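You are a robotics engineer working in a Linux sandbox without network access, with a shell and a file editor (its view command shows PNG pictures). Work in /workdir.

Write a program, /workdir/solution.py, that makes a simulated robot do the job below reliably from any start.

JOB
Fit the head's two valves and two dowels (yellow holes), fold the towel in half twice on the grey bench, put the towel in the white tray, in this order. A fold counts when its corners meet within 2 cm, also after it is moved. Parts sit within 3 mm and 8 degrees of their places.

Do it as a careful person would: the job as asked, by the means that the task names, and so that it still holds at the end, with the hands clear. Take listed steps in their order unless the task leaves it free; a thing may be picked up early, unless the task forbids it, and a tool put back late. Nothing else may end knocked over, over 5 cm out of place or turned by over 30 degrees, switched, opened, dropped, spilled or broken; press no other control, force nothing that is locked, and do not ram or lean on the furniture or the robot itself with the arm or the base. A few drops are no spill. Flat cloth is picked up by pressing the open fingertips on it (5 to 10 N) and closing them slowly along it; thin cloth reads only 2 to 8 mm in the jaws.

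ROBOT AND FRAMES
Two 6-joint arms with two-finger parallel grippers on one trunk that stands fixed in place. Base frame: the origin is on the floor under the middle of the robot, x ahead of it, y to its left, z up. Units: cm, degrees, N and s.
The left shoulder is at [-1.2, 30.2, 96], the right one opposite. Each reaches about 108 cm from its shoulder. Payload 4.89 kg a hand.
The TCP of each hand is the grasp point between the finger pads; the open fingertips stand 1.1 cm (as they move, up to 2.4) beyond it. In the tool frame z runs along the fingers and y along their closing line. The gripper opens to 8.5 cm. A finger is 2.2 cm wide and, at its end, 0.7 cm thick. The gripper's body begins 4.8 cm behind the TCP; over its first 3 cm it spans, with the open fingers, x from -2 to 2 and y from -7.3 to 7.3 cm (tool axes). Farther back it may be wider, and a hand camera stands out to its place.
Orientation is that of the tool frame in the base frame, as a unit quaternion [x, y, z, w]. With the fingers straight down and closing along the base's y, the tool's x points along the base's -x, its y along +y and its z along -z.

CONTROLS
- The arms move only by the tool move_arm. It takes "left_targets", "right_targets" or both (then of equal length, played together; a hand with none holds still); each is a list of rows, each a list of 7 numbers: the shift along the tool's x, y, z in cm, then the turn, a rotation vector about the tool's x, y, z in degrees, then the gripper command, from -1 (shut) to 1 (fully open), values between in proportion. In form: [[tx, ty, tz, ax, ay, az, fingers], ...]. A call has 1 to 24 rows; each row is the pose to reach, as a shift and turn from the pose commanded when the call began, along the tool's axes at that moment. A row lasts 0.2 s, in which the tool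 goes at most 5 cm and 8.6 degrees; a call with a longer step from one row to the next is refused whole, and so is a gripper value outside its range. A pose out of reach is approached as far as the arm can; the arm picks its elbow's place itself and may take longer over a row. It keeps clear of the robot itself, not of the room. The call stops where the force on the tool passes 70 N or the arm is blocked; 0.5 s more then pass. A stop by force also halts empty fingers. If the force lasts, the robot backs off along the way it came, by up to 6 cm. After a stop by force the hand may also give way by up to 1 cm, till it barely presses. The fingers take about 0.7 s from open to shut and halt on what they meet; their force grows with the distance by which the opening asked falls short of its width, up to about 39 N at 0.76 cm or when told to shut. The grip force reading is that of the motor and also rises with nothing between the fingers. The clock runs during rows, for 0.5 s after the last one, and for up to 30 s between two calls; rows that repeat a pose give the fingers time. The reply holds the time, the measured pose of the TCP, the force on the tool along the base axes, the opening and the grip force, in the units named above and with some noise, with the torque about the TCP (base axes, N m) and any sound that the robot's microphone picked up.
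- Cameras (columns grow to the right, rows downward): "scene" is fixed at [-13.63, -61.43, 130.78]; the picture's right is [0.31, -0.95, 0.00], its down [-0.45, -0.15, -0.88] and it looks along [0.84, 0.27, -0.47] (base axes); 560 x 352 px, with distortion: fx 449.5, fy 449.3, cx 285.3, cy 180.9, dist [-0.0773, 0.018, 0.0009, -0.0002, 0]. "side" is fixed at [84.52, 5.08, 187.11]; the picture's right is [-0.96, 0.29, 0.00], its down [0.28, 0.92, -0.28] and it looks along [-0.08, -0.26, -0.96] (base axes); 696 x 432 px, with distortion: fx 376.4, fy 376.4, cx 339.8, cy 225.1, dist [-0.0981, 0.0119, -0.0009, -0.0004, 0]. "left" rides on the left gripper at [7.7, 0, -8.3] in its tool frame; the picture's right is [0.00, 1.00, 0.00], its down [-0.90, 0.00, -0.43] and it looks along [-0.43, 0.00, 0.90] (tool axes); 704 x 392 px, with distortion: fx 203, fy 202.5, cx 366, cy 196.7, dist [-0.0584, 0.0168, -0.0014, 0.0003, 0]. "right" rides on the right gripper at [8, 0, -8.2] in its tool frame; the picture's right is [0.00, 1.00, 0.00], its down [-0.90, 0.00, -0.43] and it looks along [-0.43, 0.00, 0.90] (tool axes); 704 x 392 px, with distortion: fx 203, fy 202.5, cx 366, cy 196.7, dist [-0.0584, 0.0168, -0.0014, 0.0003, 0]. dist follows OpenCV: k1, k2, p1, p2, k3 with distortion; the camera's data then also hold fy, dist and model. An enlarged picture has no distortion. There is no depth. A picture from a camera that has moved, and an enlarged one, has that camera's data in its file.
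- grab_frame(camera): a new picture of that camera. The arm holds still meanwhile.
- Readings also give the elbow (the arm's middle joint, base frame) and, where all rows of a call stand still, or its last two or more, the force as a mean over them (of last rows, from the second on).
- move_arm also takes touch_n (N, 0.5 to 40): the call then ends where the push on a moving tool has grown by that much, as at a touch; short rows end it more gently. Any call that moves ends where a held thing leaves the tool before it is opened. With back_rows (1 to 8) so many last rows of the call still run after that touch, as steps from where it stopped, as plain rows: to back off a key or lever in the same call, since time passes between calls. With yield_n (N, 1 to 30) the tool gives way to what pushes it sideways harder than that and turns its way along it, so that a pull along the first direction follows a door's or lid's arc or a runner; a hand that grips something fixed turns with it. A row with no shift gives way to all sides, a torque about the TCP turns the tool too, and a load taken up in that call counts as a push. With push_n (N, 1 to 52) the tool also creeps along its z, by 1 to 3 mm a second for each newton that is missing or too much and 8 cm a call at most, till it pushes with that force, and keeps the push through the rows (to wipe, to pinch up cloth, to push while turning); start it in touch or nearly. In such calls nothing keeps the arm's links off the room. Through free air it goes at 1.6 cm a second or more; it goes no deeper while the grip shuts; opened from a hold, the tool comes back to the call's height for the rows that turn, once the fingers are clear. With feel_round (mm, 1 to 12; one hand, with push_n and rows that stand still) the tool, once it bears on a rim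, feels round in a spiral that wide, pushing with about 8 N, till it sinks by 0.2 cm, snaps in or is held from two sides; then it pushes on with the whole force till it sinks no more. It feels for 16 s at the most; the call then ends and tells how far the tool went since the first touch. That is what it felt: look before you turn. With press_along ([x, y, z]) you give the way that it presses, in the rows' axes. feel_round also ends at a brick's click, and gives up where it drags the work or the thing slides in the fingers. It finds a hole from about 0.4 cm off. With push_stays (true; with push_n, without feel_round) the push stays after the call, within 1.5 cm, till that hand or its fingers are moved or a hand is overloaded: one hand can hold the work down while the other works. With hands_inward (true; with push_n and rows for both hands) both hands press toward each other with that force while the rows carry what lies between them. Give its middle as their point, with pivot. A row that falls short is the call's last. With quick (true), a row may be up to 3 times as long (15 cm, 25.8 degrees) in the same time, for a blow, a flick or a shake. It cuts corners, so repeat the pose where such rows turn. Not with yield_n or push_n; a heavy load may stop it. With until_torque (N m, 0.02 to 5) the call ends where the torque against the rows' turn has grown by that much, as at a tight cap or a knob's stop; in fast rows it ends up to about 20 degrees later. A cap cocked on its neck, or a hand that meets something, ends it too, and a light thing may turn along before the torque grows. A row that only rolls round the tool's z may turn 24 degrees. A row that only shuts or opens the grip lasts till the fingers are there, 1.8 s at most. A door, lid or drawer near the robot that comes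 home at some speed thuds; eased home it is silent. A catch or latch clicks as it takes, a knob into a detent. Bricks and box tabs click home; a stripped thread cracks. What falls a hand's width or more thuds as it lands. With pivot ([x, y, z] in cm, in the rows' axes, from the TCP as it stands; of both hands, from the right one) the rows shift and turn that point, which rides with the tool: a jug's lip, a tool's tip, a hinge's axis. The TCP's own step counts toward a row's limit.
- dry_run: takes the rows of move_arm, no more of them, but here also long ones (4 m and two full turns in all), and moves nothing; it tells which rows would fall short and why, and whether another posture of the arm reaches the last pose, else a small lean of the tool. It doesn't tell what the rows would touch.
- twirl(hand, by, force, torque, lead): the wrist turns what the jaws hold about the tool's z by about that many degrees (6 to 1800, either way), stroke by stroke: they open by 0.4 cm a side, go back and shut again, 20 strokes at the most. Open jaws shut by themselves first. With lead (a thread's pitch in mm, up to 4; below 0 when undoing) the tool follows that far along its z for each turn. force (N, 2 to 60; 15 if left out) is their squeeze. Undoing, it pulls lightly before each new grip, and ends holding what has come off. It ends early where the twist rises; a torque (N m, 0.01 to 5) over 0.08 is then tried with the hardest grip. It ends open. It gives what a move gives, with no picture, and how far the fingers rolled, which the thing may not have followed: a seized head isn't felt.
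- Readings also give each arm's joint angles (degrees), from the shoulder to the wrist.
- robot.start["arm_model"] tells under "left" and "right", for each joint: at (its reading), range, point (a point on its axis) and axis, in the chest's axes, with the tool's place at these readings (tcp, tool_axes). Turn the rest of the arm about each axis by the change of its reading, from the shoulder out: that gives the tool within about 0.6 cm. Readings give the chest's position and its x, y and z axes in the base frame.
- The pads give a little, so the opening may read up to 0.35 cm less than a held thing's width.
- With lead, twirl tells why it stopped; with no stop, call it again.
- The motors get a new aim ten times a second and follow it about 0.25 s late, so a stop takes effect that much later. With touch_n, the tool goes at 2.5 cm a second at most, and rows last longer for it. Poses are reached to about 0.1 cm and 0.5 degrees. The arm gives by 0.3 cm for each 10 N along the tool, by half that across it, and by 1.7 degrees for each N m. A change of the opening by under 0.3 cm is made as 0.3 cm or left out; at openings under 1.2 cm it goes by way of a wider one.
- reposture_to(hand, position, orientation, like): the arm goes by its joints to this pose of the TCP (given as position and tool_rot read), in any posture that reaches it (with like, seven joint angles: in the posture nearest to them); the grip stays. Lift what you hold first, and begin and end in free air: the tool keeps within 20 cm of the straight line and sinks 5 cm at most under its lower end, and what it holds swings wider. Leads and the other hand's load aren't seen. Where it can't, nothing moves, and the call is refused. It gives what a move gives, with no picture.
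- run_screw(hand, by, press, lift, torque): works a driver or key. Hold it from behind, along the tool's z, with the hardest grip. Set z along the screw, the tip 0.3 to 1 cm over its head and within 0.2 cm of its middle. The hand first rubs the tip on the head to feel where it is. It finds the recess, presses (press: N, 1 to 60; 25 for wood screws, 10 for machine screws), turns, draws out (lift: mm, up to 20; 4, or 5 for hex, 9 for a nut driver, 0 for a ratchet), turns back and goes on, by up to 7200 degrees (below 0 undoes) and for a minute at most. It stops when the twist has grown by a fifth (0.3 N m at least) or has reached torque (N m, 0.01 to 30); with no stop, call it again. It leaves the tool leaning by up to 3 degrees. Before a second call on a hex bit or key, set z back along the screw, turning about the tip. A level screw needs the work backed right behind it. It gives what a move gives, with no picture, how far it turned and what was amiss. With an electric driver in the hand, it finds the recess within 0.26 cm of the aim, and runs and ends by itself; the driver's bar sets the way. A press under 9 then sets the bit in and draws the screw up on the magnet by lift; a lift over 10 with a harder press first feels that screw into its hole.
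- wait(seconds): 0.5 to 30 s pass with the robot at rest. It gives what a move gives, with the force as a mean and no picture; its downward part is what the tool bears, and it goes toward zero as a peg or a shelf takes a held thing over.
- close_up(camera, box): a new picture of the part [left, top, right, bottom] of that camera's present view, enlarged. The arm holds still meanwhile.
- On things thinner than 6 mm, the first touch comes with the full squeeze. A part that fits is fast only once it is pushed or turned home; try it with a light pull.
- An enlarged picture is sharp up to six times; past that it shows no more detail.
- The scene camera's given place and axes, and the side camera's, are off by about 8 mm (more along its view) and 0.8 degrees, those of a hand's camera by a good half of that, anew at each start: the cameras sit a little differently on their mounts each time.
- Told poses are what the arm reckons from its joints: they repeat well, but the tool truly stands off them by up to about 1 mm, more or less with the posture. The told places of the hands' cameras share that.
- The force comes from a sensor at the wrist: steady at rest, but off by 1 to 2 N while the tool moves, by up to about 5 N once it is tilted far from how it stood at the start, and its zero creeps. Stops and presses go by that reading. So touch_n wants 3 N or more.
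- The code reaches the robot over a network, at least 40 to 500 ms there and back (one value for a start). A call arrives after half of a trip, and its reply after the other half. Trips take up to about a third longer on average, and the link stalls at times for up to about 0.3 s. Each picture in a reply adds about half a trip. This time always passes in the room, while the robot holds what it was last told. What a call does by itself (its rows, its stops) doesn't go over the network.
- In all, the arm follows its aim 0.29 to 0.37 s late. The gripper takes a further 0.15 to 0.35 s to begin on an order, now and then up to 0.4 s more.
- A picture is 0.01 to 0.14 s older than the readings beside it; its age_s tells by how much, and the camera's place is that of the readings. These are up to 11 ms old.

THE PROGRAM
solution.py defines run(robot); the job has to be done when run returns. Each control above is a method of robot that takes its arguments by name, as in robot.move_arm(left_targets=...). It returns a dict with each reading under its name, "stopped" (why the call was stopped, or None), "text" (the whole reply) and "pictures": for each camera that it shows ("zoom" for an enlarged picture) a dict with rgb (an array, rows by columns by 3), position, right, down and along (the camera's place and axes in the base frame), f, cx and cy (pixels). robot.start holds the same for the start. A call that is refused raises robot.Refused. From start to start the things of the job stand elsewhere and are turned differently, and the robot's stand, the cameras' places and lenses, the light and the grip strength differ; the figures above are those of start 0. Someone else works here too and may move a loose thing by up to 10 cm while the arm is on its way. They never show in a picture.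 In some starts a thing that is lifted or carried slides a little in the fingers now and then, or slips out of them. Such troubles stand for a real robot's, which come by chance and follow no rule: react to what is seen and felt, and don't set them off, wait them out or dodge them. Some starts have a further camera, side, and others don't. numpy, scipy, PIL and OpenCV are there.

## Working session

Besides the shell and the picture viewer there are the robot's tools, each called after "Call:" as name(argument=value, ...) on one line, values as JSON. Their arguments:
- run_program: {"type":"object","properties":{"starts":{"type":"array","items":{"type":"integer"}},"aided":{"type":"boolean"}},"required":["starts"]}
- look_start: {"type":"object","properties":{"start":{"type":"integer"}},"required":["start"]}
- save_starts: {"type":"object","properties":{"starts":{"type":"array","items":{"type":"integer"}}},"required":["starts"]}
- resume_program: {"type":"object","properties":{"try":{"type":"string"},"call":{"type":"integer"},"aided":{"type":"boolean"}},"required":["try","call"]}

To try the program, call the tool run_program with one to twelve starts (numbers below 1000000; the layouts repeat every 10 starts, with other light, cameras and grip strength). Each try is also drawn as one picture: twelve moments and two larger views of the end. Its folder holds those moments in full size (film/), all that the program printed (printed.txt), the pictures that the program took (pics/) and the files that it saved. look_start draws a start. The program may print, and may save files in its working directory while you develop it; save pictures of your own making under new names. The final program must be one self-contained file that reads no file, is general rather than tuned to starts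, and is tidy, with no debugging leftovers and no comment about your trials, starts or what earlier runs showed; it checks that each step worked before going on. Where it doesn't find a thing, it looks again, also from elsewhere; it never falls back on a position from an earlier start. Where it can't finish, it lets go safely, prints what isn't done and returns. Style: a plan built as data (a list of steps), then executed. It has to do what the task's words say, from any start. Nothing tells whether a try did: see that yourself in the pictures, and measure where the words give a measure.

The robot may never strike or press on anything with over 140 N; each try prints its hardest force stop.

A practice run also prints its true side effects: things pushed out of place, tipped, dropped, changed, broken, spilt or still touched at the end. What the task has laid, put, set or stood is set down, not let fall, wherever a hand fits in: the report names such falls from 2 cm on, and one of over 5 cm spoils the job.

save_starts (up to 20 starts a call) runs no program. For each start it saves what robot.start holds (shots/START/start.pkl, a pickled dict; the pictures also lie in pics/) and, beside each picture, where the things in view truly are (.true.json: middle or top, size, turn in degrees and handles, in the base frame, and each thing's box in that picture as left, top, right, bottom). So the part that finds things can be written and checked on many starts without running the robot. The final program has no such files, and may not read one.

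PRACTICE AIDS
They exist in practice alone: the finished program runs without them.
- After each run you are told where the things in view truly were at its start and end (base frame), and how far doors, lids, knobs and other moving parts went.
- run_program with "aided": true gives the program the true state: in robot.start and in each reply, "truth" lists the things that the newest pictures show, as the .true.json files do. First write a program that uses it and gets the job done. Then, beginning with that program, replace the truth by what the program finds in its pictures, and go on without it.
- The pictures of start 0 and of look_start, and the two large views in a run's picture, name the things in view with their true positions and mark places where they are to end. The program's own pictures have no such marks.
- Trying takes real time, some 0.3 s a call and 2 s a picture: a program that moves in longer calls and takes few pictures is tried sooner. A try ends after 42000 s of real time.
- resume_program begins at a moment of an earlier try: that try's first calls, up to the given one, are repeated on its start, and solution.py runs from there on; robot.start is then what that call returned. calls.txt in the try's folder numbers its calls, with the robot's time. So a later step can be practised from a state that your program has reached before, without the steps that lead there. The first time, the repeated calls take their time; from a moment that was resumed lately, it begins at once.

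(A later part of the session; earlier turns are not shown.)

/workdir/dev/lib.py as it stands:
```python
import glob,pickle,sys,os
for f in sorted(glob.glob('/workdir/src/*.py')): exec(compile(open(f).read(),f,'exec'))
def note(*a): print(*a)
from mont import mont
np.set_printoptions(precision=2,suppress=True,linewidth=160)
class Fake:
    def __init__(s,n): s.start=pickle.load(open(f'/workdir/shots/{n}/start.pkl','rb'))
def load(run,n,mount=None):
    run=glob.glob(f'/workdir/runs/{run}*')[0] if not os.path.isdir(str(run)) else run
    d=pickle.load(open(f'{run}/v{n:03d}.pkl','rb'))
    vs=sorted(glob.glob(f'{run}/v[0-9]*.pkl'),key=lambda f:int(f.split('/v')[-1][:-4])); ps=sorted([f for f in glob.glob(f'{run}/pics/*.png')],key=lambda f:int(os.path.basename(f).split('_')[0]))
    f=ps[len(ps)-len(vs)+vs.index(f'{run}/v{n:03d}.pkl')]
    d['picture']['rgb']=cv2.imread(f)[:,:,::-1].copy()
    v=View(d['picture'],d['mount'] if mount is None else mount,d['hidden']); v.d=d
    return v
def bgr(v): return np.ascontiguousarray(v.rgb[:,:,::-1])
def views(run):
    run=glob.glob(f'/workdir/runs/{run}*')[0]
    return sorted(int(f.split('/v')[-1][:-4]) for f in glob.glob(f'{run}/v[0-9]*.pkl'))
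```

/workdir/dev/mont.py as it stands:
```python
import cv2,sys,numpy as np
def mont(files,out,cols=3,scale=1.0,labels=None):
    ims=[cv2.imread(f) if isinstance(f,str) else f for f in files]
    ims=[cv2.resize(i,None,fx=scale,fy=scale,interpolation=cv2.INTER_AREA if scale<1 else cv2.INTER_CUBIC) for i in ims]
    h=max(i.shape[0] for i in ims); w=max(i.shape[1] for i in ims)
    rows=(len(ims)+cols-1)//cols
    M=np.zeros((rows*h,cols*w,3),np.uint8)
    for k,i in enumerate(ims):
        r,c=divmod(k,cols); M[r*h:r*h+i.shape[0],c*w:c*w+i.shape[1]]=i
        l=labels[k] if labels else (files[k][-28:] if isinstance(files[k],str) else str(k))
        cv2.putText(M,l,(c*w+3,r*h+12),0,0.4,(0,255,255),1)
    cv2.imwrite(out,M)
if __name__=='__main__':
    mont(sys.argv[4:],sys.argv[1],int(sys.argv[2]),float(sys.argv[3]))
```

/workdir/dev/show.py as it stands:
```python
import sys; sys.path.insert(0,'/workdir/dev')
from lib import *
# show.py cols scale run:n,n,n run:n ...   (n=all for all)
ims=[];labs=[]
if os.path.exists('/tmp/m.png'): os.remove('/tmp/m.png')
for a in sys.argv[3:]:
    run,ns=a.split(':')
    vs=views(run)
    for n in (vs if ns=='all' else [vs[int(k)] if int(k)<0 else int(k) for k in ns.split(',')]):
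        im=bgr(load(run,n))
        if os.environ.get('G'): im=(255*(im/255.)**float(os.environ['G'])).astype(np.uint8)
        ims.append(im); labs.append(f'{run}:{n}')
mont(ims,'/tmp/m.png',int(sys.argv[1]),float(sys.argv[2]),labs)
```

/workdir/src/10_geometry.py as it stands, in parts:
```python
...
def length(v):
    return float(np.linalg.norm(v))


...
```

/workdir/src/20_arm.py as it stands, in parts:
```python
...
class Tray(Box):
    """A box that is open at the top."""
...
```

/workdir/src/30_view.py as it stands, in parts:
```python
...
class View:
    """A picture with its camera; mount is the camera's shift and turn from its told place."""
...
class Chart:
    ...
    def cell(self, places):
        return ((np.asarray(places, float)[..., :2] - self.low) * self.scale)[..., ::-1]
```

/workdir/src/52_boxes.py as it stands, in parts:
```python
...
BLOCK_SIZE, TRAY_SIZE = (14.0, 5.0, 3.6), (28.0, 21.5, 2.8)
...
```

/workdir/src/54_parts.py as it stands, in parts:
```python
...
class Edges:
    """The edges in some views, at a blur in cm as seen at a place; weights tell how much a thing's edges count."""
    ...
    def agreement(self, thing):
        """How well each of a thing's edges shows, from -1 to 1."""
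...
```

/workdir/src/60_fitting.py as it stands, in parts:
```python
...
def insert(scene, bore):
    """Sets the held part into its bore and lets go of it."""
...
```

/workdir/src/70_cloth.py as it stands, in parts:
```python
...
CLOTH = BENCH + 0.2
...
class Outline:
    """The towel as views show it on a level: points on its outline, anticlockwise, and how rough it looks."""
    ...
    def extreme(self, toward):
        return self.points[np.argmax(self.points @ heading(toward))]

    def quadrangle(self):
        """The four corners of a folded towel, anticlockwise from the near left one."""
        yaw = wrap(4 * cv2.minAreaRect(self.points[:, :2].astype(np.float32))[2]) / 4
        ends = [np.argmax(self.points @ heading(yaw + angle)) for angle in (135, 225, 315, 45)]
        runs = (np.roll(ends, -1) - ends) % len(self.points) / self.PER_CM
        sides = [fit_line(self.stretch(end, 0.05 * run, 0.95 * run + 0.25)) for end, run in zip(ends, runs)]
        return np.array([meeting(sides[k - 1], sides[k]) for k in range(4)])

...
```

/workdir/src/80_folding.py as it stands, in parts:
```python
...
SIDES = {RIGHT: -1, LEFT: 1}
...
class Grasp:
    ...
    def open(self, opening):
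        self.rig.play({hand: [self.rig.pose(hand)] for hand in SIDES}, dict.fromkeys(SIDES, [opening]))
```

```bash
cd /workdir && ls runs | tail -8; cut -c1-260 runs/048_start1/log.txt 2>/dev/null | grep -v " at \[" || ls runs/048_start1
```

```text
043_start0
044_start0
045_start0
046_start0
047_start0
048_start1
048_start4
048_start7
15 20s calibrated 12 [65.97, -42.31, 74.2, -46.17, -0.01, 0.07, 0.8, -0.31, -0.3, -0.01] [0.1, 0.25]
CAL [[74.2, -46.19, 83.03], [65.98, -42.33, 83.03]] [-0.01, 0.07, 0.8, -0.31, -0.3, -0.01]
28 36s STEP spread the towel
  TOWEL  [[75.5, -13.7, 73.1], [86.4, -21.8, 76.5], [88.4, -14.0, 73.1], [75.3, 2.6, 73.1]] 0.31 79.3
35 48s spots -1.98 [[[77.0, -0.59, 73.2], 168.38], [[89.09, -13.06, 73.2], 295.96]] {'right': [89.09, -13.06, 73.2, 0.0, -0.0, 115.96], 'left': [77.0, -0.59, 73.2, 24.49, -5.04, -11.62]}
38 54s still 0.06 189.42
40 59s pressed ['right', 73.22, [-0.1, 0.3, 7.0]] ['left', 73.57, [-1.1, -0.8, 6.8]]
41 67s pinched ['right', 73.25, [-0.1, 0.6, 6.9], 0.24] ['left', 73.51, [-1.2, -0.9, 7.4], 0.24]
  TOWEL  [[59.4, -0.4, 73.5], [65.0, -23.7, 74.6], [79.4, -21.4, 75.0], [81.2, 5.9, 74.3]] 0.5 76.1
56 110s corners [[[59.45, -0.51], -33, 22.5], [[85.44, -23.93], 136, 9.0], [[65.29, -25.96], 56, 2.0]]
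56 110s SETBACK the towel's near edge does not lie flat
57 112s STEP spread the towel
57 112s spots -2.22 [[[62.66, -2.18, 73.2], 101.97], [[67.6, -23.17, 73.2], 280.91]] {'right': [67.6, -23.17, 73.2, 0.0, -0.0, 100.91], 'left': [62.66, -2.18, 73.2, -0.0, 0.0, -78.03]}
60 119s still 0.0 221.78
62 124s pressed ['right', 73.25, [0.2, 1.4, 8.1]] ['left', 73.14, [-0.9, 0.6, 8.9]]
63 131s pinched ['right', 73.26, [-1.5, 1.2, 6.5], 0.29] ['left', 73.13, [-1.2, -0.9, 7.1], 0.24]
  TOWEL  [[84.9, 5.1, 73.8], [83.8, -19.1, 75.9], [59.9, -23.7, 73.1], [58.2, 5.6, 73.3]] 0.64 76.8
78 171s corners [[[60.03, -23.52], 50, 28.75], [[58.38, 5.75], -45, 23.0], [[87.48, 4.58], -145, 8.25], [[84.42, -23.0], 138, 2.0]]
78 171s STEP fold the towel in half
78 171s corners [[[60.03, -23.52], 50, 28.75], [[58.38, 5.75], -45, 23.0], [[87.48, 4.58], -145, 8.25], [[84.42, -23.0], 138, 2.0]]
82 183s left mount [-0.29, 0.38, -0.27, 0.0, 0.0, 0.0]
84 186s still 0.0 536.12
92 206s taken ['right', [1.8, 1.2, 7.6], 0.19] ['left', [-1.0, -1.0, 4.9], 0.19]
  TOWEL taken [[81.7, 3.8, 73.8], [79.6, -20.2, 75.8], [55.5, -23.8, 74.4], [55.1, 5.3, 74.6]] 0.65 76.8
101 232s tips [[62.85, 6.37, 73.2], [63.25, -20.66, 73.2]]
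  TOWEL  [[62.7, 6.3, 73.3], [63.4, -21.9, 75.3], [68.0, -23.9, 81.1], [67.8, 5.3, 81.3]] 0.5 81.3
  TOWEL  [[61.4, 6.7, 73.3], [62.7, -22.2, 74.4], [63.1, -22.0, 74.4], [62.2, 7.1, 73.5]] 0.51 74.4
111 254s packet [[61.55, 7.31], [62.64, -22.43], [83.02, -22.03], [82.06, 7.85]] [0.36, -0.21, 0.5, -0.08] -0.43 0.27
111 254s STEP fold the towel in half again
111 254s packet [[61.55, 7.31], [62.64, -22.43], [83.02, -22.03], [82.06, 7.85]] [0.36, -0.21, 0.5, -0.08] -0.43 0.27
113 257s still 0.0 445.98
122 281s taken ['right', [2.1, 1.8, 9.1], 0.29] ['left', [-0.1, -1.1, 6.9], 0.29]
  TOWEL taken [[55.7, -19.4, 74.3], [84.3, -18.8, 74.5], [84.1, -18.3, 74.4], [55.2, -18.5, 74.7]] 0.5 74.7
130 301s tips [[63.22, 1.52, 73.2], [63.12, -17.98, 73.2]]
  TOWEL  [[68.4, -19.5, 81.0], [63.0, -18.3, 73.1], [64.7, -18.8, 73.1], [68.0, -18.6, 81.4]] 0.28 81.5
  TOWEL  [[63.0, -18.6, 73.7], [62.7, -18.4, 73.1], [64.6, -18.8, 73.1], [62.7, -17.8, 73.9]] 0.26 74.9
140 323s packet [[63.01, 2.0], [62.62, -18.67], [77.83, -18.62], [77.6, 2.0]] [0.07, 0.51, 0.02, -0.11] -0.38 0.25
140 323s STEP put the towel in the tray
140 323s packet [[63.01, 2.0], [62.62, -18.67], [77.83, -18.62], [77.6, 2.0]] [0.07, 0.51, 0.02, -0.11] -0.38 0.25
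142 326s still 0.0 224.92
150 346s taken ['right', [2.7, 0.3, 10.1], 0.31]
153 358s carry [95.35, -16.7, 95.25, 9.64, 10.35, 2.04] None 0.31
154 358s tray [[96.61, -51.63, 74.4], 91.52] [96.59, -51.68, 74.4]
157 371s carry [96.84, -58.72, 75.2, 2.0, 0.07, 2.04] None 0.31
  TOWEL  [[90.4, -41.9, 73.6], [90.8, -41.7, 74.7], [92.7, -41.1, 74.2], [90.5, -42.5, 73.5]] 0.26 75.4
163 381s packet [[90.56, -41.01], [91.32, -62.89], [105.56, -62.32], [106.0, -41.47]] [7.19, -6.35, 6.15, -5.16] -0.72 0.18
163 381s SETBACK the towel's corners do not meet
```

```bash
cd /workdir && ls runs/048_start1/*.pkl | xargs -n1 basename | tr '\n' ' '; G=0.8 python3 dev/show.py 3 0.75 048_start1:76,78,100,101,109,111,129,130,138
```

```text
v003.pkl v005.pkl v007.pkl v009.pkl v011.pkl v013.pkl v015.pkl v017.pkl v019.pkl v021.pkl v023.pkl v025.pkl v027.pkl v028.pkl v031.pkl v033.pkl v035.pkl v038.pkl v052.pkl v054.pkl v056.pkl v060.pkl v074.pkl v076.pkl v078.pkl v081.pkl v084.pkl v093.pkl v100.pkl v101.pkl v107.pkl v109.pkl v111.pkl v113.pkl v123.pkl v129.pkl v130.pkl v136.pkl v138.pkl v140.pkl v142.pkl v154.pkl v161.pkl v163.pkl 
```

View /tmp/m.png

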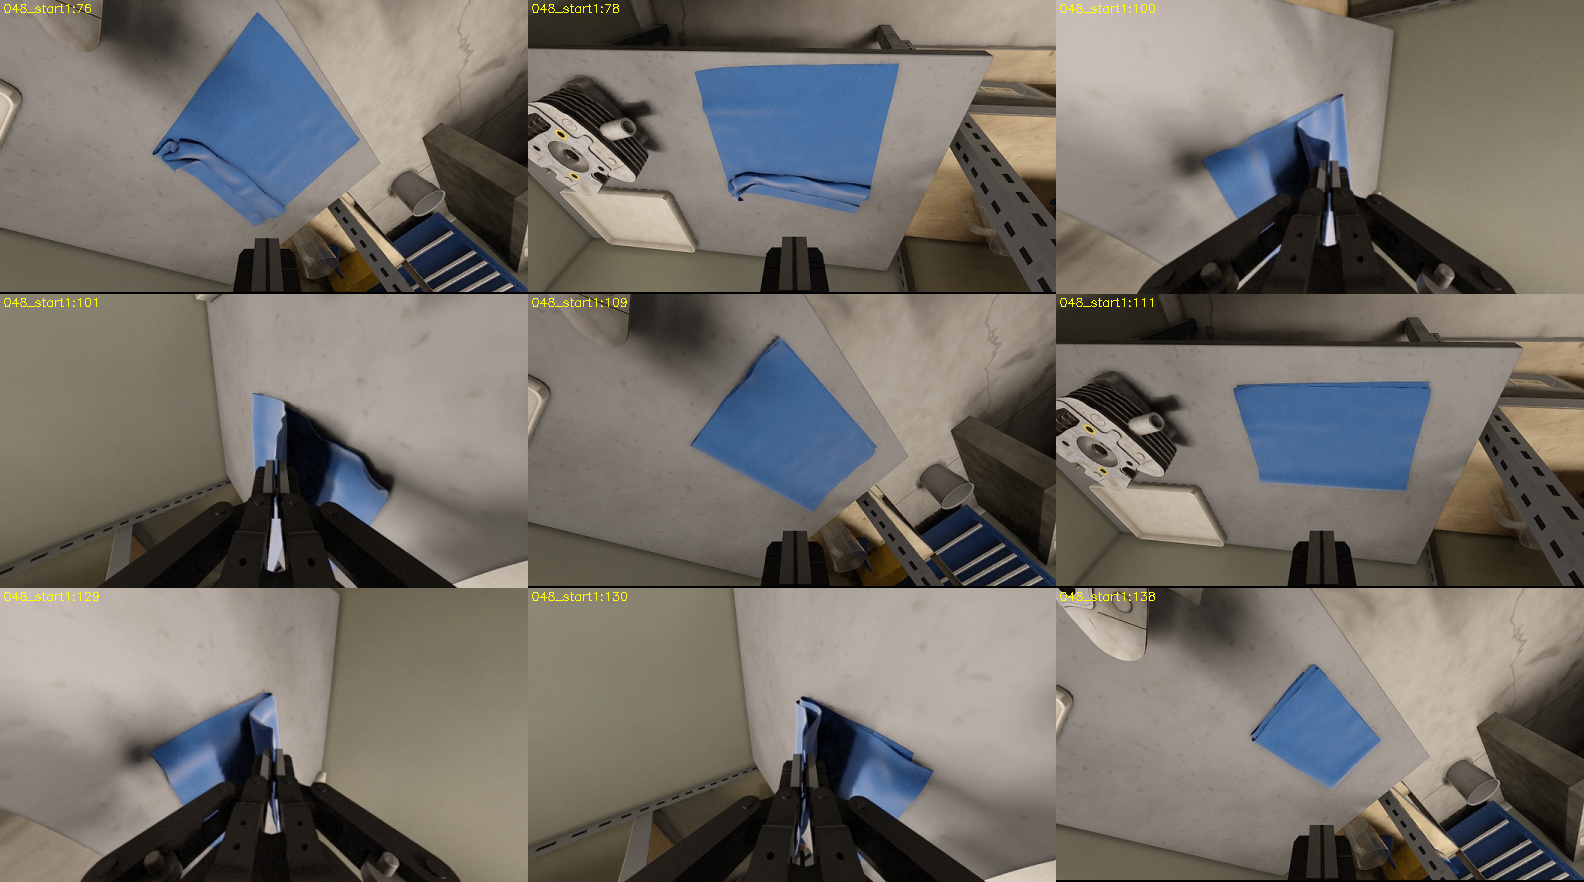

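```bash
cd /workdir && cut -c1-220 runs/048_start7/log.txt | grep -E "TOWEL|tips|STEP|corners|spots|pinched"; G=0.8 python3 dev/show.py 3 0.75 048_start1:35,52,56 048_start7:35,52,56 048_start4:31,33,35
```

```text
28 38s STEP spread the towel
  TOWEL  [[84.4, -10.0, 73.1], [90.6, -15.5, 75.3], [91.8, -2.9, 73.4], [73.1, 5.1, 73.1]] 0.33 78.4
35 54s spots -1.96 [[[76.24, 3.07, 73.2], 198.89], [[93.73, -2.85, 73.2], -65.3]] {'right': [93.73, -2.85, 73.2, 2.31, 24.89, 84.7], 'left': [76.24, 3.07, 73.2, 23.65, 8.09, 18.89]}
41 74s pinched ['right', 73.63, [-1.9, -0.3, 8.5], 0.23] ['left', 73.63, [-0.6, -0.6, 8.7], 0.36]
  TOWEL  [[61.3, -3.3, 73.1], [67.6, -20.6, 74.3], [81.0, -17.8, 74.3], [83.7, 4.3, 73.1]] 0.44 76.9
56 118s corners [[[61.5, -3.67], -27, 13.5], [[69.22, -25.74], 66, 4.25], [[83.39, -26.56], 125, 2.0], [[83.65, 4.14], -127, 2.0]]
57 120s STEP spread the towel
57 120s spots -2.1 [[[64.87, -5.01, 73.2], 107.58], [[70.99, -22.58, 73.2], 291.27]] {'right': [70.99, -22.58, 73.2, 5.44, -13.98, 111.27], 'left': [64.87, -5.01, 73.2, 3.02, -9.53, -72.42]}
63 141s pinched ['right', 73.51, [1.0, -0.4, 7.7], 0.64] ['left', 73.41, [-1.3, -0.1, 6.9], 0.23]
  TOWEL  [[79.6, 3.1, 74.7], [77.2, -14.1, 76.3], [60.7, -25.6, 73.1], [59.4, 3.7, 73.3]] 0.62 77.9
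78 181s corners [[[59.65, 3.69], -46, 25.25], [[60.68, -25.64], 45, 18.25], [[84.22, 4.85], -128, 5.0]]
78 181s STEP fold the towel in half
78 181s corners [[[59.65, 3.69], -46, 25.25], [[60.68, -25.64], 45, 18.25], [[84.22, 4.85], -128, 5.0]]
  TOWEL taken [[76.2, 5.1, 74.8], [72.2, -12.0, 76.2], [55.5, -22.7, 74.4], [55.5, 6.6, 74.3]] 0.61 77.8
101 243s tips [[61.71, 6.87, 73.2], [63.27, -21.71, 73.2]]
  TOWEL  [[61.5, 6.7, 73.1], [62.8, -22.1, 74.6], [67.9, -22.7, 81.2], [68.2, 6.6, 81.0]] 0.53 81.2
  TOWEL  [[60.3, 6.7, 73.1], [62.2, -22.2, 73.5], [62.8, -22.1, 73.5], [61.5, 7.4, 73.4]] 0.51 74.5
111 267s STEP fold the towel in half again
  TOWEL taken [[55.5, -18.5, 74.5], [84.3, -18.1, 73.5], [84.2, -17.5, 73.5], [54.8, -17.2, 74.9]] 0.51 74.9
130 314s tips [[62.95, 2.97, 73.2], [62.55, -17.42, 73.2]]
  TOWEL  [[68.4, -18.5, 81.1], [62.3, -17.5, 73.1], [63.5, -17.8, 73.1], [67.8, -17.2, 81.5]] 0.29 81.6
  TOWEL  [[62.4, -17.6, 73.4], [62.2, -17.6, 73.1], [63.4, -17.8, 73.1], [61.8, -16.3, 73.8]] 0.26 75.0
140 338s STEP put the towel in the tray
  TOWEL  [[90.7, -46.0, 73.7], [91.0, -45.4, 73.9], [92.5, -44.7, 74.3], [90.7, -46.4, 73.5]] 0.26 75.4
163 398s SETBACK the towel's corners do not meet
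```

View /tmp/m.png

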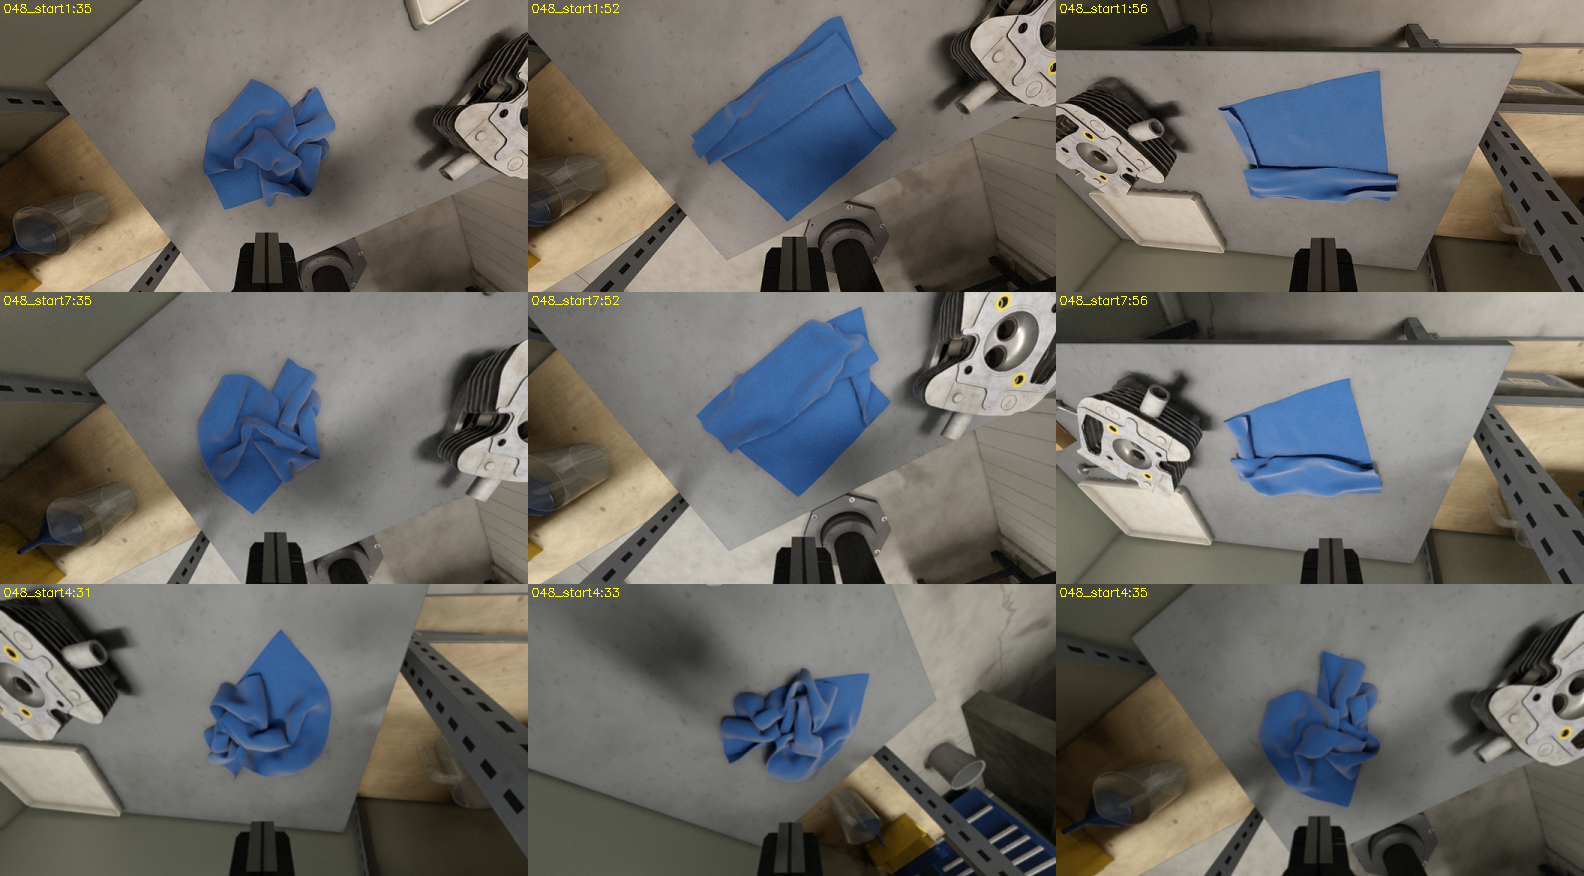

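```bash
cd /workdir && python3 -c "
import pickle
for f in ('048_start1/v111','048_start1/v140','048_start1/v163'):
    d=pickle.load(open('runs/%s.pkl'%f,'rb'))
    print([t for t in d['truth'] if t['name']=='towel'])
"; for r in 040_start0 041_start0 042_start0 047_start0; do echo $r; cut -c1-200 runs/$r/log.txt | grep -E "TOWEL|tips"; done; ls runs/048_start1 | grep -v pkl
```

```text
[{'name': 'towel', 'centre': [72.1, -7.5, 73.2], 'corners': [[81.8, 7.8, 73.1], [61.4, 6.7, 73.3], [62.7, -22.2, 74.4], [83.1, -22.1, 73.3]], 'top_z': 74.4, 'own_corners': [[61.4, 6.7, 73.3], [62.7, -22.2, 74.4], [63.1, -22.0, 74.4], [62.2, 7.1, 73.5]], 'lies_open': 0.51}]
[{'name': 'towel', 'centre': [70.1, -8.5, 73.4], 'corners': [[77.3, 2.1, 73.8], [63.1, 1.9, 73.1], [62.7, -18.4, 73.1], [77.4, -18.8, 73.4]], 'top_z': 74.9, 'own_corners': [[63.0, -18.6, 73.7], [62.7, -18.4, 73.1], [64.6, -18.8, 73.1], [62.7, -17.8, 73.9]], 'lies_open': 0.26}]
[{'name': 'towel', 'centre': [98.0, -51.6, 73.8], 'corners': [[105.8, -42.0, 74.6], [90.4, -41.9, 73.6], [91.2, -62.4, 74.5], [105.3, -62.1, 74.6]], 'top_z': 75.4, 'own_corners': [[90.4, -41.9, 73.6], [90.8, -41.7, 74.7], [92.7, -41.1, 74.2], [90.5, -42.5, 73.5]], 'lies_open': 0.26}]
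040_start0
  TOWEL taken [[55.6, 8.0, 74.1], [55.9, -21.4, 74.1], [76.7, -20.3, 73.9], [84.7, 7.3, 73.1]] 0.65 75.9
  TOWEL hang [[52.5, 7.7, 111.4], [52.8, -21.4, 111.0], [55.5, -21.1, 69.9], [54.5, 8.3, 70.0]] 0.08 111.4
  TOWEL brushed [[66.2, 7.5, 111.5], [66.7, -21.3, 111.1], [61.5, -20.9, 73.6], [62.3, 8.7, 73.1]] 0.18 111.5
  TOWEL laid [[80.2, 6.5, 91.9], [81.5, -21.7, 91.1], [62.6, -20.7, 73.8], [62.7, 8.8, 73.3]] 0.56 91.9
  TOWEL look [[62.0, 7.8, 81.1], [62.4, -21.4, 81.0], [62.6, -20.7, 73.9], [62.7, 8.8, 73.3]] 0.49 81.1
  TOWEL down [[62.8, 7.9, 75.4], [63.3, -21.4, 75.3], [62.4, -20.6, 73.1], [62.5, 8.7, 73.4]] 0.47 76.0
  TOWEL  [[68.3, 7.5, 74.0], [66.2, -21.4, 74.0], [62.4, -20.6, 73.7], [62.5, 8.7, 73.3]] 0.47 74.7
041_start0
  TOWEL taken [[55.6, 8.0, 74.1], [55.9, -21.4, 74.1], [76.7, -20.3, 73.9], [84.7, 7.3, 73.1]] 0.65 75.9
  TOWEL hang [[52.5, 7.8, 111.4], [52.7, -21.3, 111.1], [55.4, -21.1, 69.9], [54.4, 8.3, 70.0]] 0.08 111.4
  TOWEL brushed [[66.2, 7.5, 111.5], [66.7, -21.3, 111.0], [61.2, -20.8, 73.6], [62.0, 8.8, 73.1]] 0.18 111.5
  TOWEL laid [[81.6, 6.4, 91.9], [83.0, -21.6, 91.0], [62.6, -20.7, 73.8], [62.3, 8.7, 73.3]] 0.56 91.9
  TOWEL look [[67.5, 7.9, 81.0], [67.9, -21.4, 80.9], [62.6, -20.7, 73.9], [62.3, 8.7, 73.3]] 0.53 81.0
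  TOWEL down [[62.8, 8.4, 75.5], [63.5, -20.9, 75.5], [62.5, -20.7, 73.9], [62.1, 8.7, 73.3]] 0.52 75.5
  TOWEL  [[62.3, 8.4, 73.4], [63.1, -21.1, 73.4], [62.3, -20.7, 73.5], [62.1, 8.7, 73.2]] 0.52 74.5
  TOWEL before [[56.0, -16.9, 73.3], [85.5, -16.3, 73.4], [85.1, -17.0, 73.5], [55.6, -17.0, 73.1]] 0.51 74.4
  TOWEL taken [[55.9, -16.8, 74.2], [85.1, -16.2, 73.4], [84.7, -16.9, 73.6], [55.6, -17.0, 74.2]] 0.51 74.5
  TOWEL hang [[52.8, -16.9, 99.0], [54.0, -16.1, 69.6], [53.7, -15.6, 69.7], [52.4, -17.1, 99.3]] 0.05 99.5
  TOWEL brushed [[66.7, -17.0, 98.9], [63.2, -16.9, 73.1], [63.2, -17.4, 73.2], [66.4, -17.2, 99.2]] 0.11 99.3
  TOWEL laid [[77.4, -17.0, 84.8], [63.5, -16.6, 73.1], [63.5, -17.0, 73.2], [77.2, -17.2, 85.2]] 0.3 85.8
  TOWEL look [[68.0, -16.9, 80.9], [63.5, -16.6, 73.1], [63.5, -17.0, 73.2], [67.5, -17.1, 81.1]] 0.26 81.1
  TOWEL down [[64.7, -27.2, 75.2], [59.2, -19.2, 73.1], [58.9, -19.5, 73.2], [64.2, -27.3, 75.3]] 0.29 75.4
  TOWEL  [[64.3, -27.2, 73.3], [59.2, -19.2, 73.1], [58.9, -19.5, 73.2], [63.8, -27.4, 73.2]] 0.29 75.1
042_start0
  TOWEL  [[62.3, 8.4, 73.4], [63.1, -21.1, 73.4], [62.3, -20.7, 73.5], [62.1, 8.7, 73.2]] 0.52 74.5
  TOWEL taken [[55.2, -16.5, 74.8], [84.4, -16.4, 73.4], [84.0, -17.2, 73.5], [55.0, -16.7, 74.7]] 0.51 74.8
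25 246s tips [[62.33, 3.23, 73.2], [63.03, -16.69, 73.2]]
  TOWEL  [[68.1, -16.5, 81.5], [63.3, -16.9, 73.1], [62.8, -16.8, 73.2], [68.0, -16.7, 81.5]] 0.28 81.5
  TOWEL  [[62.5, -16.9, 73.7], [63.0, -16.8, 73.1], [62.5, -16.7, 73.2], [62.3, -17.1, 73.5]] 0.27 74.7
  TOWEL taken [[54.5, -16.5, 73.5], [55.0, -16.5, 72.7], [54.5, -16.4, 72.7], [54.3, -16.7, 73.1]] 0.25 75.3
  TOWEL hang [[91.6, -8.4, 89.2], [92.0, -4.7, 86.0], [91.9, -5.2, 87.3], [90.9, -6.2, 87.6]] 0.12 93.3
  TOWEL touch [[94.7, -59.7, 82.3], [94.0, -56.9, 80.3], [94.0, -57.1, 81.5], [93.4, -58.8, 81.0]] 0.13 87.3
  TOWEL laid [[90.2, -60.8, 73.5], [92.5, -54.2, 73.5], [89.6, -56.2, 73.5], [92.6, -57.6, 73.5]] 0.19 77.7
  TOWEL  [[90.4, -61.0, 73.5], [92.3, -54.2, 73.5], [89.5, -56.4, 73.5], [92.4, -57.6, 73.5]] 0.19 77.5
047_start0
  TOWEL drag [[89.1, -30.2, 73.1], [91.0, -28.5, 73.7], [90.0, -28.9, 73.5], [89.9, -29.2, 73.2]] 0.19 84.4
  TOWEL laid [[88.8, -50.9, 73.5], [90.2, -50.1, 74.1], [89.1, -50.6, 73.9], [89.1, -50.6, 73.6]] 0.23 78.2
  TOWEL  [[88.8, -50.9, 73.5], [90.2, -50.1, 74.1], [89.1, -50.6, 73.9], [89.1, -50.6, 73.6]] 0.26 75.4
calls.txt
film
film.png
log.txt
pics
printed.txt
solution.py
```

```bash
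cd /workdir && cut -c1-250 runs/048_start4/log.txt | head -20; grep " at \[" runs/048_start1/log.txt | cut -c1-200 | head -16; sed -n 1,60p src/54_parts.py | grep -n "class\|def "; grep -n "class Edges" -A62 src/54_parts.py
```

```text
15 22s calibrated 12 [65.74, -31.61, 73.57, -36.2, 0.15, 0.11, 0.31, 0.09, -0.14, 0.37] [0.09, 0.36]
CAL [[73.64, -36.21, 83.03], [65.8, -31.62, 83.03]] [0.15, 0.11, 0.31, 0.09, -0.14, 0.37]
28 40s STEP spread the towel
  TOWEL  [[80.7, -8.8, 73.1], [91.7, -9.0, 76.1], [86.3, 2.3, 73.1], [65.4, 0.1, 73.1]] 0.32 79.6
35 54s spots -1.9 [[[69.05, -0.32, 73.2], 223.89], [[86.28, 3.23, 73.2], -53.17]] {'right': [86.28, 3.23, 73.2, -1.19, 9.93, 96.83], 'left': [69.05, -0.32, 73.2, 14.56, 3.6, 13.89]}
38 60s still 1.67 268.78
40 66s pressed ['right', 73.27, [-0.2, -1.5, 7.2]] ['left', 73.96, [-0.1, -0.1, 1.3]]
41 74s pinched ['right', 73.28, [1.3, 0.4, 7.0], 0.2] ['left', 73.45, [-0.5, 0.7, 7.3], 0.04]
43 84s at [65.28, -3.89, 112.48, 0.06, 17.72] ['right', [-6.0, 37.0, -90.0], 0.2] ['left', [11.0, 7.0, -90.0], 0.04]
43 84s SETBACK the left hand has no hold of the towel
44 85s STEP spread the towel
  TOWEL  [[64.6, -13.3, 73.1], [89.0, -7.8, 75.4], [75.0, -2.7, 103.4], [75.5, -2.9, 82.7]] 0.14 108.1
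51 100s spots -0.76 [[[84.33, -2.95, 73.2], 368.55], [[70.98, -7.61, 73.2], 137.56]] {'right': [84.33, -2.95, 73.2, -3.91, -3.12, -141.45], 'left': [70.98, -7.61, 73.2, 18.45, -16.87, -42.44]}
51 100s no room right {'right': [83.5, -4.0, 85.86, -8.91, 8.88, -169.38], 'left': [69.56, -6.29, 85.86, 25.45, -4.87, -22.37]} -100.0
51 100s spots -0.69 [[[70.98, -7.61, 73.2], 137.56], [[84.33, -2.95, 73.2], 368.55]] {'right': [84.33, -2.95, 73.2, -3.91, -3.12, -141.45], 'left': [70.98, -7.61, 73.2, 18.45, -16.87, -42.44]}
51 100s no room right {'right': [83.5, -4.0, 85.86, -8.91, 8.88, -169.38], 'left': [69.56, -6.29, 85.86, 25.45, -4.87, -22.37]} -100.0
51 100s spots -0.62 [[[84.33, -2.95, 73.2], 368.55], [[72.84, -8.99, 73.2], 139.38]] {'right': [84.33, -2.95, 73.2, -3.91, -3.12, -141.45], 'left': [72.84, -8.99, 73.2, 22.77, -19.53, -40.62]}
51 100s no room right {'right': [81.75, -5.62, 90.52, -8.91, 6.88, -169.71], 'left': [68.78, -5.23, 90.52, 27.77, -2.53, -28.05]} -100.0
51 100s spots -0.62 [[[70.98, -7.61, 73.2], 137.56], [[84.27, -2.58, 73.2], 0.03]] {'right': [84.27, -2.58, 73.2, -5.0, -0.0, 180.03], 'left': [70.98, -7.61, 73.2, 18.45, -16.87, -42.44]}
54 108s still 0.98 34.78
43 75s at [65.29, -8.96, 112.46, -0.05, 17.29] ['right', [0.0, 5.0, 90.0], 0.24] ['left', [11.0, -13.0, -90.0], 0.29]
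44 80s at [65.29, -8.97, 112.54, -0.26, 25.22] ['right', [0.0, 0.0, 90.0], 0.24] ['left', [12.0, 1.0, -90.0], 0.29]
47 94s at [80.78, -8.92, 77.56, 0.02, 24.58] ['right', [0.0, 0.0, 90.0], 0.24] ['left', [46.0, 26.0, -90.0], 0.29]
49 97s at [80.75, -8.95, 85.49, -0.04, 24.69] ['right', [0.0, 0.0, 90.0], 4.03] ['left', [46.0, 26.0, -90.0], 3.96]
65 139s at [65.26, -9.04, 112.51, 0.24, 21.43] ['right', [2.0, -0.0, 90.0], 0.29] ['left', [15.0, -3.0, -90.0], 0.24]
66 141s at [65.31, -9.01, 112.55, 0.02, 24.56] ['right', [2.0, 0.0, 90.0], 0.29] ['left', [15.0, 5.0, -90.0], 0.24]
69 155s at [80.8, -8.95, 77.46, 0.07, 24.14] ['right', [-8.0, 0.0, 90.0], 0.29] ['left', [42.0, 30.0, -90.0], 0.24]
71 158s at [80.81, -8.98, 85.47, 0.21, 24.14] ['right', [-8.0, 5.0, 90.0], 4.01] ['left', [42.0, 30.0, -90.0], 4.03]
95 216s at [53.32, -9.0, 109.64, 0.03, 24.64] ['right', [27.0, 3.0, 90.0], 0.17] ['left', [27.0, 2.0, -90.0], 0.19]
98 227s at [83.43, -8.96, 90.02, -0.13, 24.68] ['right', [22.0, 13.0, 90.0], 0.17] ['left', [47.0, 27.0, -90.0], 0.19]
99 232s at [69.37, -8.98, 79.97, -0.03, 24.78] ['right', [54.0, 7.0, 98.0], 0.17] ['left', [54.0, -8.0, -98.0], 0.19]
102 236s at [64.6, -7.1, 74.46, 0.8, 24.73] ['right', [55.0, 8.0, 98.0], 0.17] ['left', [54.0, -8.0, -98.0], 0.19]
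104 241s at [57.55, -7.16, 79.47, 1.06, 24.72] ['right', [55.0, 8.0, 98.0], 1.27] ['left', [54.0, -8.0, -98.0], 1.27]
125 289s at [53.28, -9.01, 97.57, -0.12, 15.8] ['right', [27.0, 5.0, 90.0], 0.24] ['left', [22.0, -18.0, -90.0], 0.24]
127 298s at [77.46, -9.01, 83.84, 0.2, 15.88] ['right', [18.0, 15.0, 90.0], 0.24] ['left', [44.0, 2.0, -90.0], 0.24]
128 301s at [69.63, -9.06, 80.06, -0.04, 16.0] ['right', [54.0, 8.0, 98.0], 0.24] ['left', [54.0, -8.0, -98.0], 0.24]
10:class Part:
13:    def __init__(self, kind, top, axis):
17:    @classmethod
18:    def lying(cls, kind, place, yaw, level=BENCH):
25:    def at(self, depth):
28:    def carried(self, start, end):
33:    def across(self, eye):
37:    def spheres(self):
43:    def edges(self, eye):
57:def edge_field(shade, sigma, free):
64:class Edges:
65-    """The edges in some views, at a blur in cm as seen at a place; weights tell how much a thing's edges count."""
66-
67-    def __init__(self, views, place, blur, weights=(1.0, 1.0, 0.2)):
68-        self.views, self.weights, self.fields = views, weights, []
69-        for view in views:
70-            sigma = max(0.8, blur * view.focal[0] / length(place - view.place))
71-            self.fields.append(edge_field(np.log(view.smooth(sigma) + 12), sigma, view.open_part()))
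72-
73-    def agreement(self, thing):
74-        """How well each of a thing's edges shows, from -1 to 1."""
75-        sums = []
76-        for view, field in zip(self.views, self.fields):
77-            edges = thing.edges(view.place)
78-            points = np.vstack([points for points, _ in edges])
79-            x, y = (view.project(np.vstack([points + 0.02 * way for points, way in edges])) - view.project(points)).T
80-            values = view.sample(field, points)
81-            match = (values[:, 0] * (y * y - x * x) - values[:, 1] * 2 * x * y) / (x * x + y * y + 1e-12)
82-            firsts = np.cumsum([0] + [len(points) for points, _ in edges[:-1]])
83-            sums.append(np.add.reduceat([match, values[:, 2] + 0.3 / len(self.views)], firsts, axis=1))
84-        return np.divide(*np.sum(sums, axis=0))
85-
86-    def score(self, thing):
87-        agreement = self.agreement(thing)
88-        weights = np.ones(len(agreement)) if self.weights is None else np.array(self.weights)
89-        return (2 * np.average(agreement, weights=weights) + agreement[weights >= 1].min()) / 3
90-
91-    def fit(self, make, start, steps):
92-        values, score = climb(lambda values: self.score(make(values)), start, steps)
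93-        return make(values), score
94-
95-    def fit_lying(self, part, step):
96-        level = part.top[2] - part.kind.top_radius
97-        return self.fit(lambda values: Part.lying(part.kind, values, values[2], level),
98-                        (*part.top[:2], bearing(part.axis)), (step, step, 120 * step / part.kind.length))
99-
100-    def fit_standing(self, part, step):
101-        return self.fit(lambda values: Part(part.kind, at_height(values, part.top[2]), -UP), part.top[:2], (step, step))
102-
103-
104-def shanks(views, kind, level, support, count=24):
105-    """The middles and bearings of pairs of edges on a level surface that look like the shank of this kind."""
106-    chart = Chart(BENCH_LOW - [6, 2], BENCH_HIGH, 8)
107-    field = np.zeros(3)
108-    for view in views:
109-        shade = chart.draw(view, np.log(view.smooth(0.6) + 12), level + 0.6)
110-        free = ndimage.binary_erosion(chart.draw(view, view.open_part(), level + 0.6) > 0.99, iterations=2)
111-        field = field + edge_field(cv2.GaussianBlur(shade, (0, 0), 0.6), 1.0, free)
112-    field = field[..., :2] / (field[..., 2:] + 0.7)
113-    offsets, span = Chart((-9, -9), (9.1, 9.1), chart.scale).places, 0.85 * (kind.length - kind.shank)
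114-    answers, yaws = [], np.arange(0, 180, 4.0)
115-    for yaw in yaws:
116-        match = (field @ heading(-2 * yaw)[:2]).astype(np.float32)
117-        along, off = np.abs(offsets @ heading(yaw)[:2]), offsets @ heading(yaw + 90)[:2]
118-        course = (along < span / 2) - 0.6 * (np.abs(along - span / 2 - 2.5 - span / 4) < span / 4)
119-        lines = [np.exp(-((off - side * 0.9 * kind.radius) / 0.12) ** 2) * course for side in (-1, 1)]
120-        answers.append(np.minimum(*(cv2.filter2D(match, -1, line / line.clip(0).sum(), borderType=cv2.BORDER_CONSTANT)
121-                                    for line in lines)))
122-    best, found = np.max(answers, axis=0), []
123-    if support:
124-        best[support.distance(at_height(chart.places, BENCH + 0.2)) > 0] = 0
125-    while len(found) < count and best.max() > 0.1:
126-        cell = np.unravel_index(best.argmax(), best.shape)
```

```bash
cd /workdir && cat dev/lib.py; cat > /tmp/t1.py <<'E'
import sys; sys.path.insert(0,'/workdir/dev')
from lib import *
import glob
src=''.join(open(f).read() for f in sorted(glob.glob('/workdir/src/*.py')))
def note(*a): pass
exec(src)
def nc(view,hand):
    o=Outline([view]); tip=o.extreme(180-45*SIDES[hand])
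    near=o.points[np.linalg.norm(o.points-tip,axis=1)<9]
    return tip, near[:,0].min(), SIDES[hand]*(SIDES[hand]*near[:,1]).max()
for run,ns in (('048_start1',(100,101,129,130)),('048_start7',(100,101,129,130))):
    for n in ns:
        v=load(run,n); d=pickle.load(open(f'/workdir/runs/{run}/v{n:03d}.pkl','rb'))
        v=View(v.picture,d['mount'],d['hidden'])
        C=np.array([t for t in d['truth'] if t['name']=='towel'][0]['own_corners'])
        t,x,y=nc(v,d['camera']); print(run,n,d['camera'],t[:2].round(2),round(x,2),round(y,2),[c.tolist() for c in C if length(c-t)<4])
E
python3 /tmp/t1.py;  G=0.8 python3 dev/show.py 3 0.75 048_start1:154,161,163 048_start7:154,161,163
```

```text
import glob,pickle,sys,os
for f in sorted(glob.glob('/workdir/src/*.py')): exec(compile(open(f).read(),f,'exec'))
def note(*a): print(*a)
from mont import mont
np.set_printoptions(precision=2,suppress=True,linewidth=160)
class Fake:
    def __init__(s,n): s.start=pickle.load(open(f'/workdir/shots/{n}/start.pkl','rb'))
def load(run,n,mount=None):
    run=glob.glob(f'/workdir/runs/{run}*')[0] if not os.path.isdir(str(run)) else run
    d=pickle.load(open(f'{run}/v{n:03d}.pkl','rb'))
    vs=sorted(glob.glob(f'{run}/v[0-9]*.pkl'),key=lambda f:int(f.split('/v')[-1][:-4])); ps=sorted([f for f in glob.glob(f'{run}/pics/*.png')],key=lambda f:int(os.path.basename(f).split('_')[0]))
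    f=ps[len(ps)-len(vs)+vs.index(f'{run}/v{n:03d}.pkl')]
    d['picture']['rgb']=cv2.imread(f)[:,:,::-1].copy()
    v=View(d['picture'],d['mount'] if mount is None else mount,d['hidden']); v.d=d
    return v
def bgr(v): return np.ascontiguousarray(v.rgb[:,:,::-1])
def views(run):
    run=glob.glob(f'/workdir/runs/{run}*')[0]
    return sorted(int(f.split('/v')[-1][:-4]) for f in glob.glob(f'{run}/v[0-9]*.pkl'))
048_start1 100 left [62.85  6.37] 62.55 6.62 [[62.7, 6.3, 73.3]]
048_start1 101 right [ 63.25 -20.66] 62.93 -22.58 [[63.4, -21.9, 75.3]]
048_start1 129 left [63.22  1.52] 63.01 2.12 []
048_start1 130 right [ 63.12 -17.98] 62.92 -18.88 [[63.0, -18.3, 73.1], [64.7, -18.8, 73.1]]
048_start7 100 left [61.71  6.87] 61.55 7.75 [[61.5, 6.7, 73.1]]
048_start7 101 right [ 63.27 -21.71] 62.62 -22.25 [[62.8, -22.1, 74.6]]
048_start7 129 left [62.95  2.97] 62.8 3.12 []
048_start7 130 right [ 62.55 -17.42] 62.3 -17.88 [[62.3, -17.5, 73.1], [63.5, -17.8, 73.1]]
```

View /tmp/m.png

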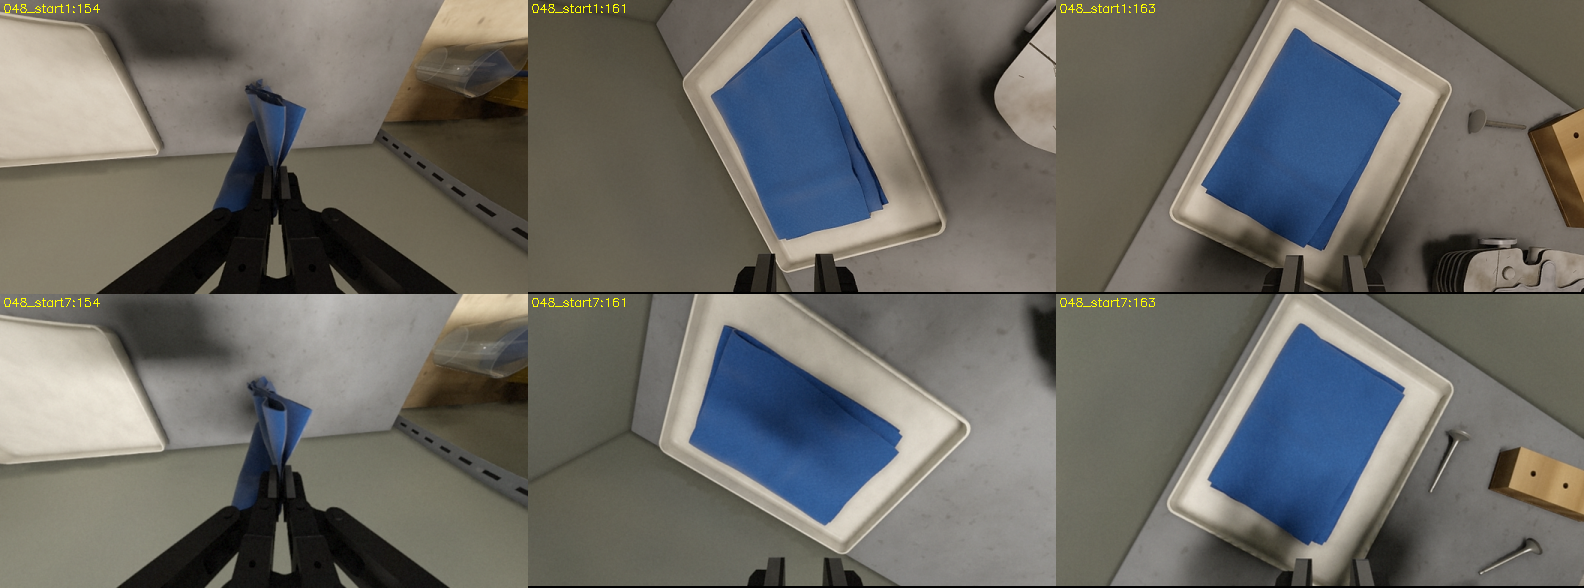

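```bash
cd /workdir && cat > /tmp/t2.py <<'E'
import sys; sys.path.insert(0,'/workdir/dev')
from lib import *
for run in ('048_start1','048_start7'):
    v=load(run,154); t=[t for t in load(run,163).d['truth'] if 'tray' in t['name']][0]
    for d in ((0,0),(0.7,0.7),(1.5,0),(0,1.5),(3,0),(0,-3),(0,5)):
        tray=Tray((t['centre'][0]+d[0],t['centre'][1]+d[1],74.4),TRAY_SIZE,t['yaw'] if t['size'][0]>25 else t['yaw']+90)
        print(run,d,Edges([v],tray.middle,0.4).agreement(tray),Edges([v],tray.middle,0.2).agreement(tray))
for r in ('040','041','042','043','044','045','046','047'): print(r,[(n,load(r,n).d['camera'][0]) for n in views(r)[-7:]])
ims=[];labs=[]
for run,ns,lev in (('048_start1',(107,109,111),0),('048_start7',(107,109,111),0),('048_start1',(136,138,140),0.3),('048_start7',(136,138,140),0.3),('048_start1',(161,163),0.9),('048_start7',(161,163),0.9),('048_start1',(52,54,56),0),('048_start7',(52,54,56),0)):
    o=Outline([load(run,n) for n in ns],CLOTH+lev)
    q=o.quadrangle(); print(run,ns,np.linalg.norm(np.roll(q,-1,0)-q,axis=1),o.area/41.2/29.4,[(o.slope[ndimage.distance_transform_edt(o.mask)>8*k]>0.3).sum()/64 for k in (1.5,2,2.5,3)])
    c=o.chart.cell(o.middle).astype(int); im=cv2.getRectSubPix((o.slope*400).clip(0,255).astype(np.uint8),(300,300),(float(c[0]),float(c[1])))
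    ims.append(cv2.cvtColor(im,cv2.COLOR_GRAY2BGR)); labs.append(f'{run}:{ns[0]}')
mont(ims,'/tmp/m.png',4,1.0,labs)
E
python3 /tmp/t2.py
```

```text
Traceback (most recent call last):
  File "/tmp/t2.py", line 6, in <module>
    tray=Tray((t['centre'][0]+d[0],t['centre'][1]+d[1],74.4),TRAY_SIZE,t['yaw'] if t['size'][0]>25 else t['yaw']+90)
               ~^^^^^^^^^^
KeyError: 'centre'
```

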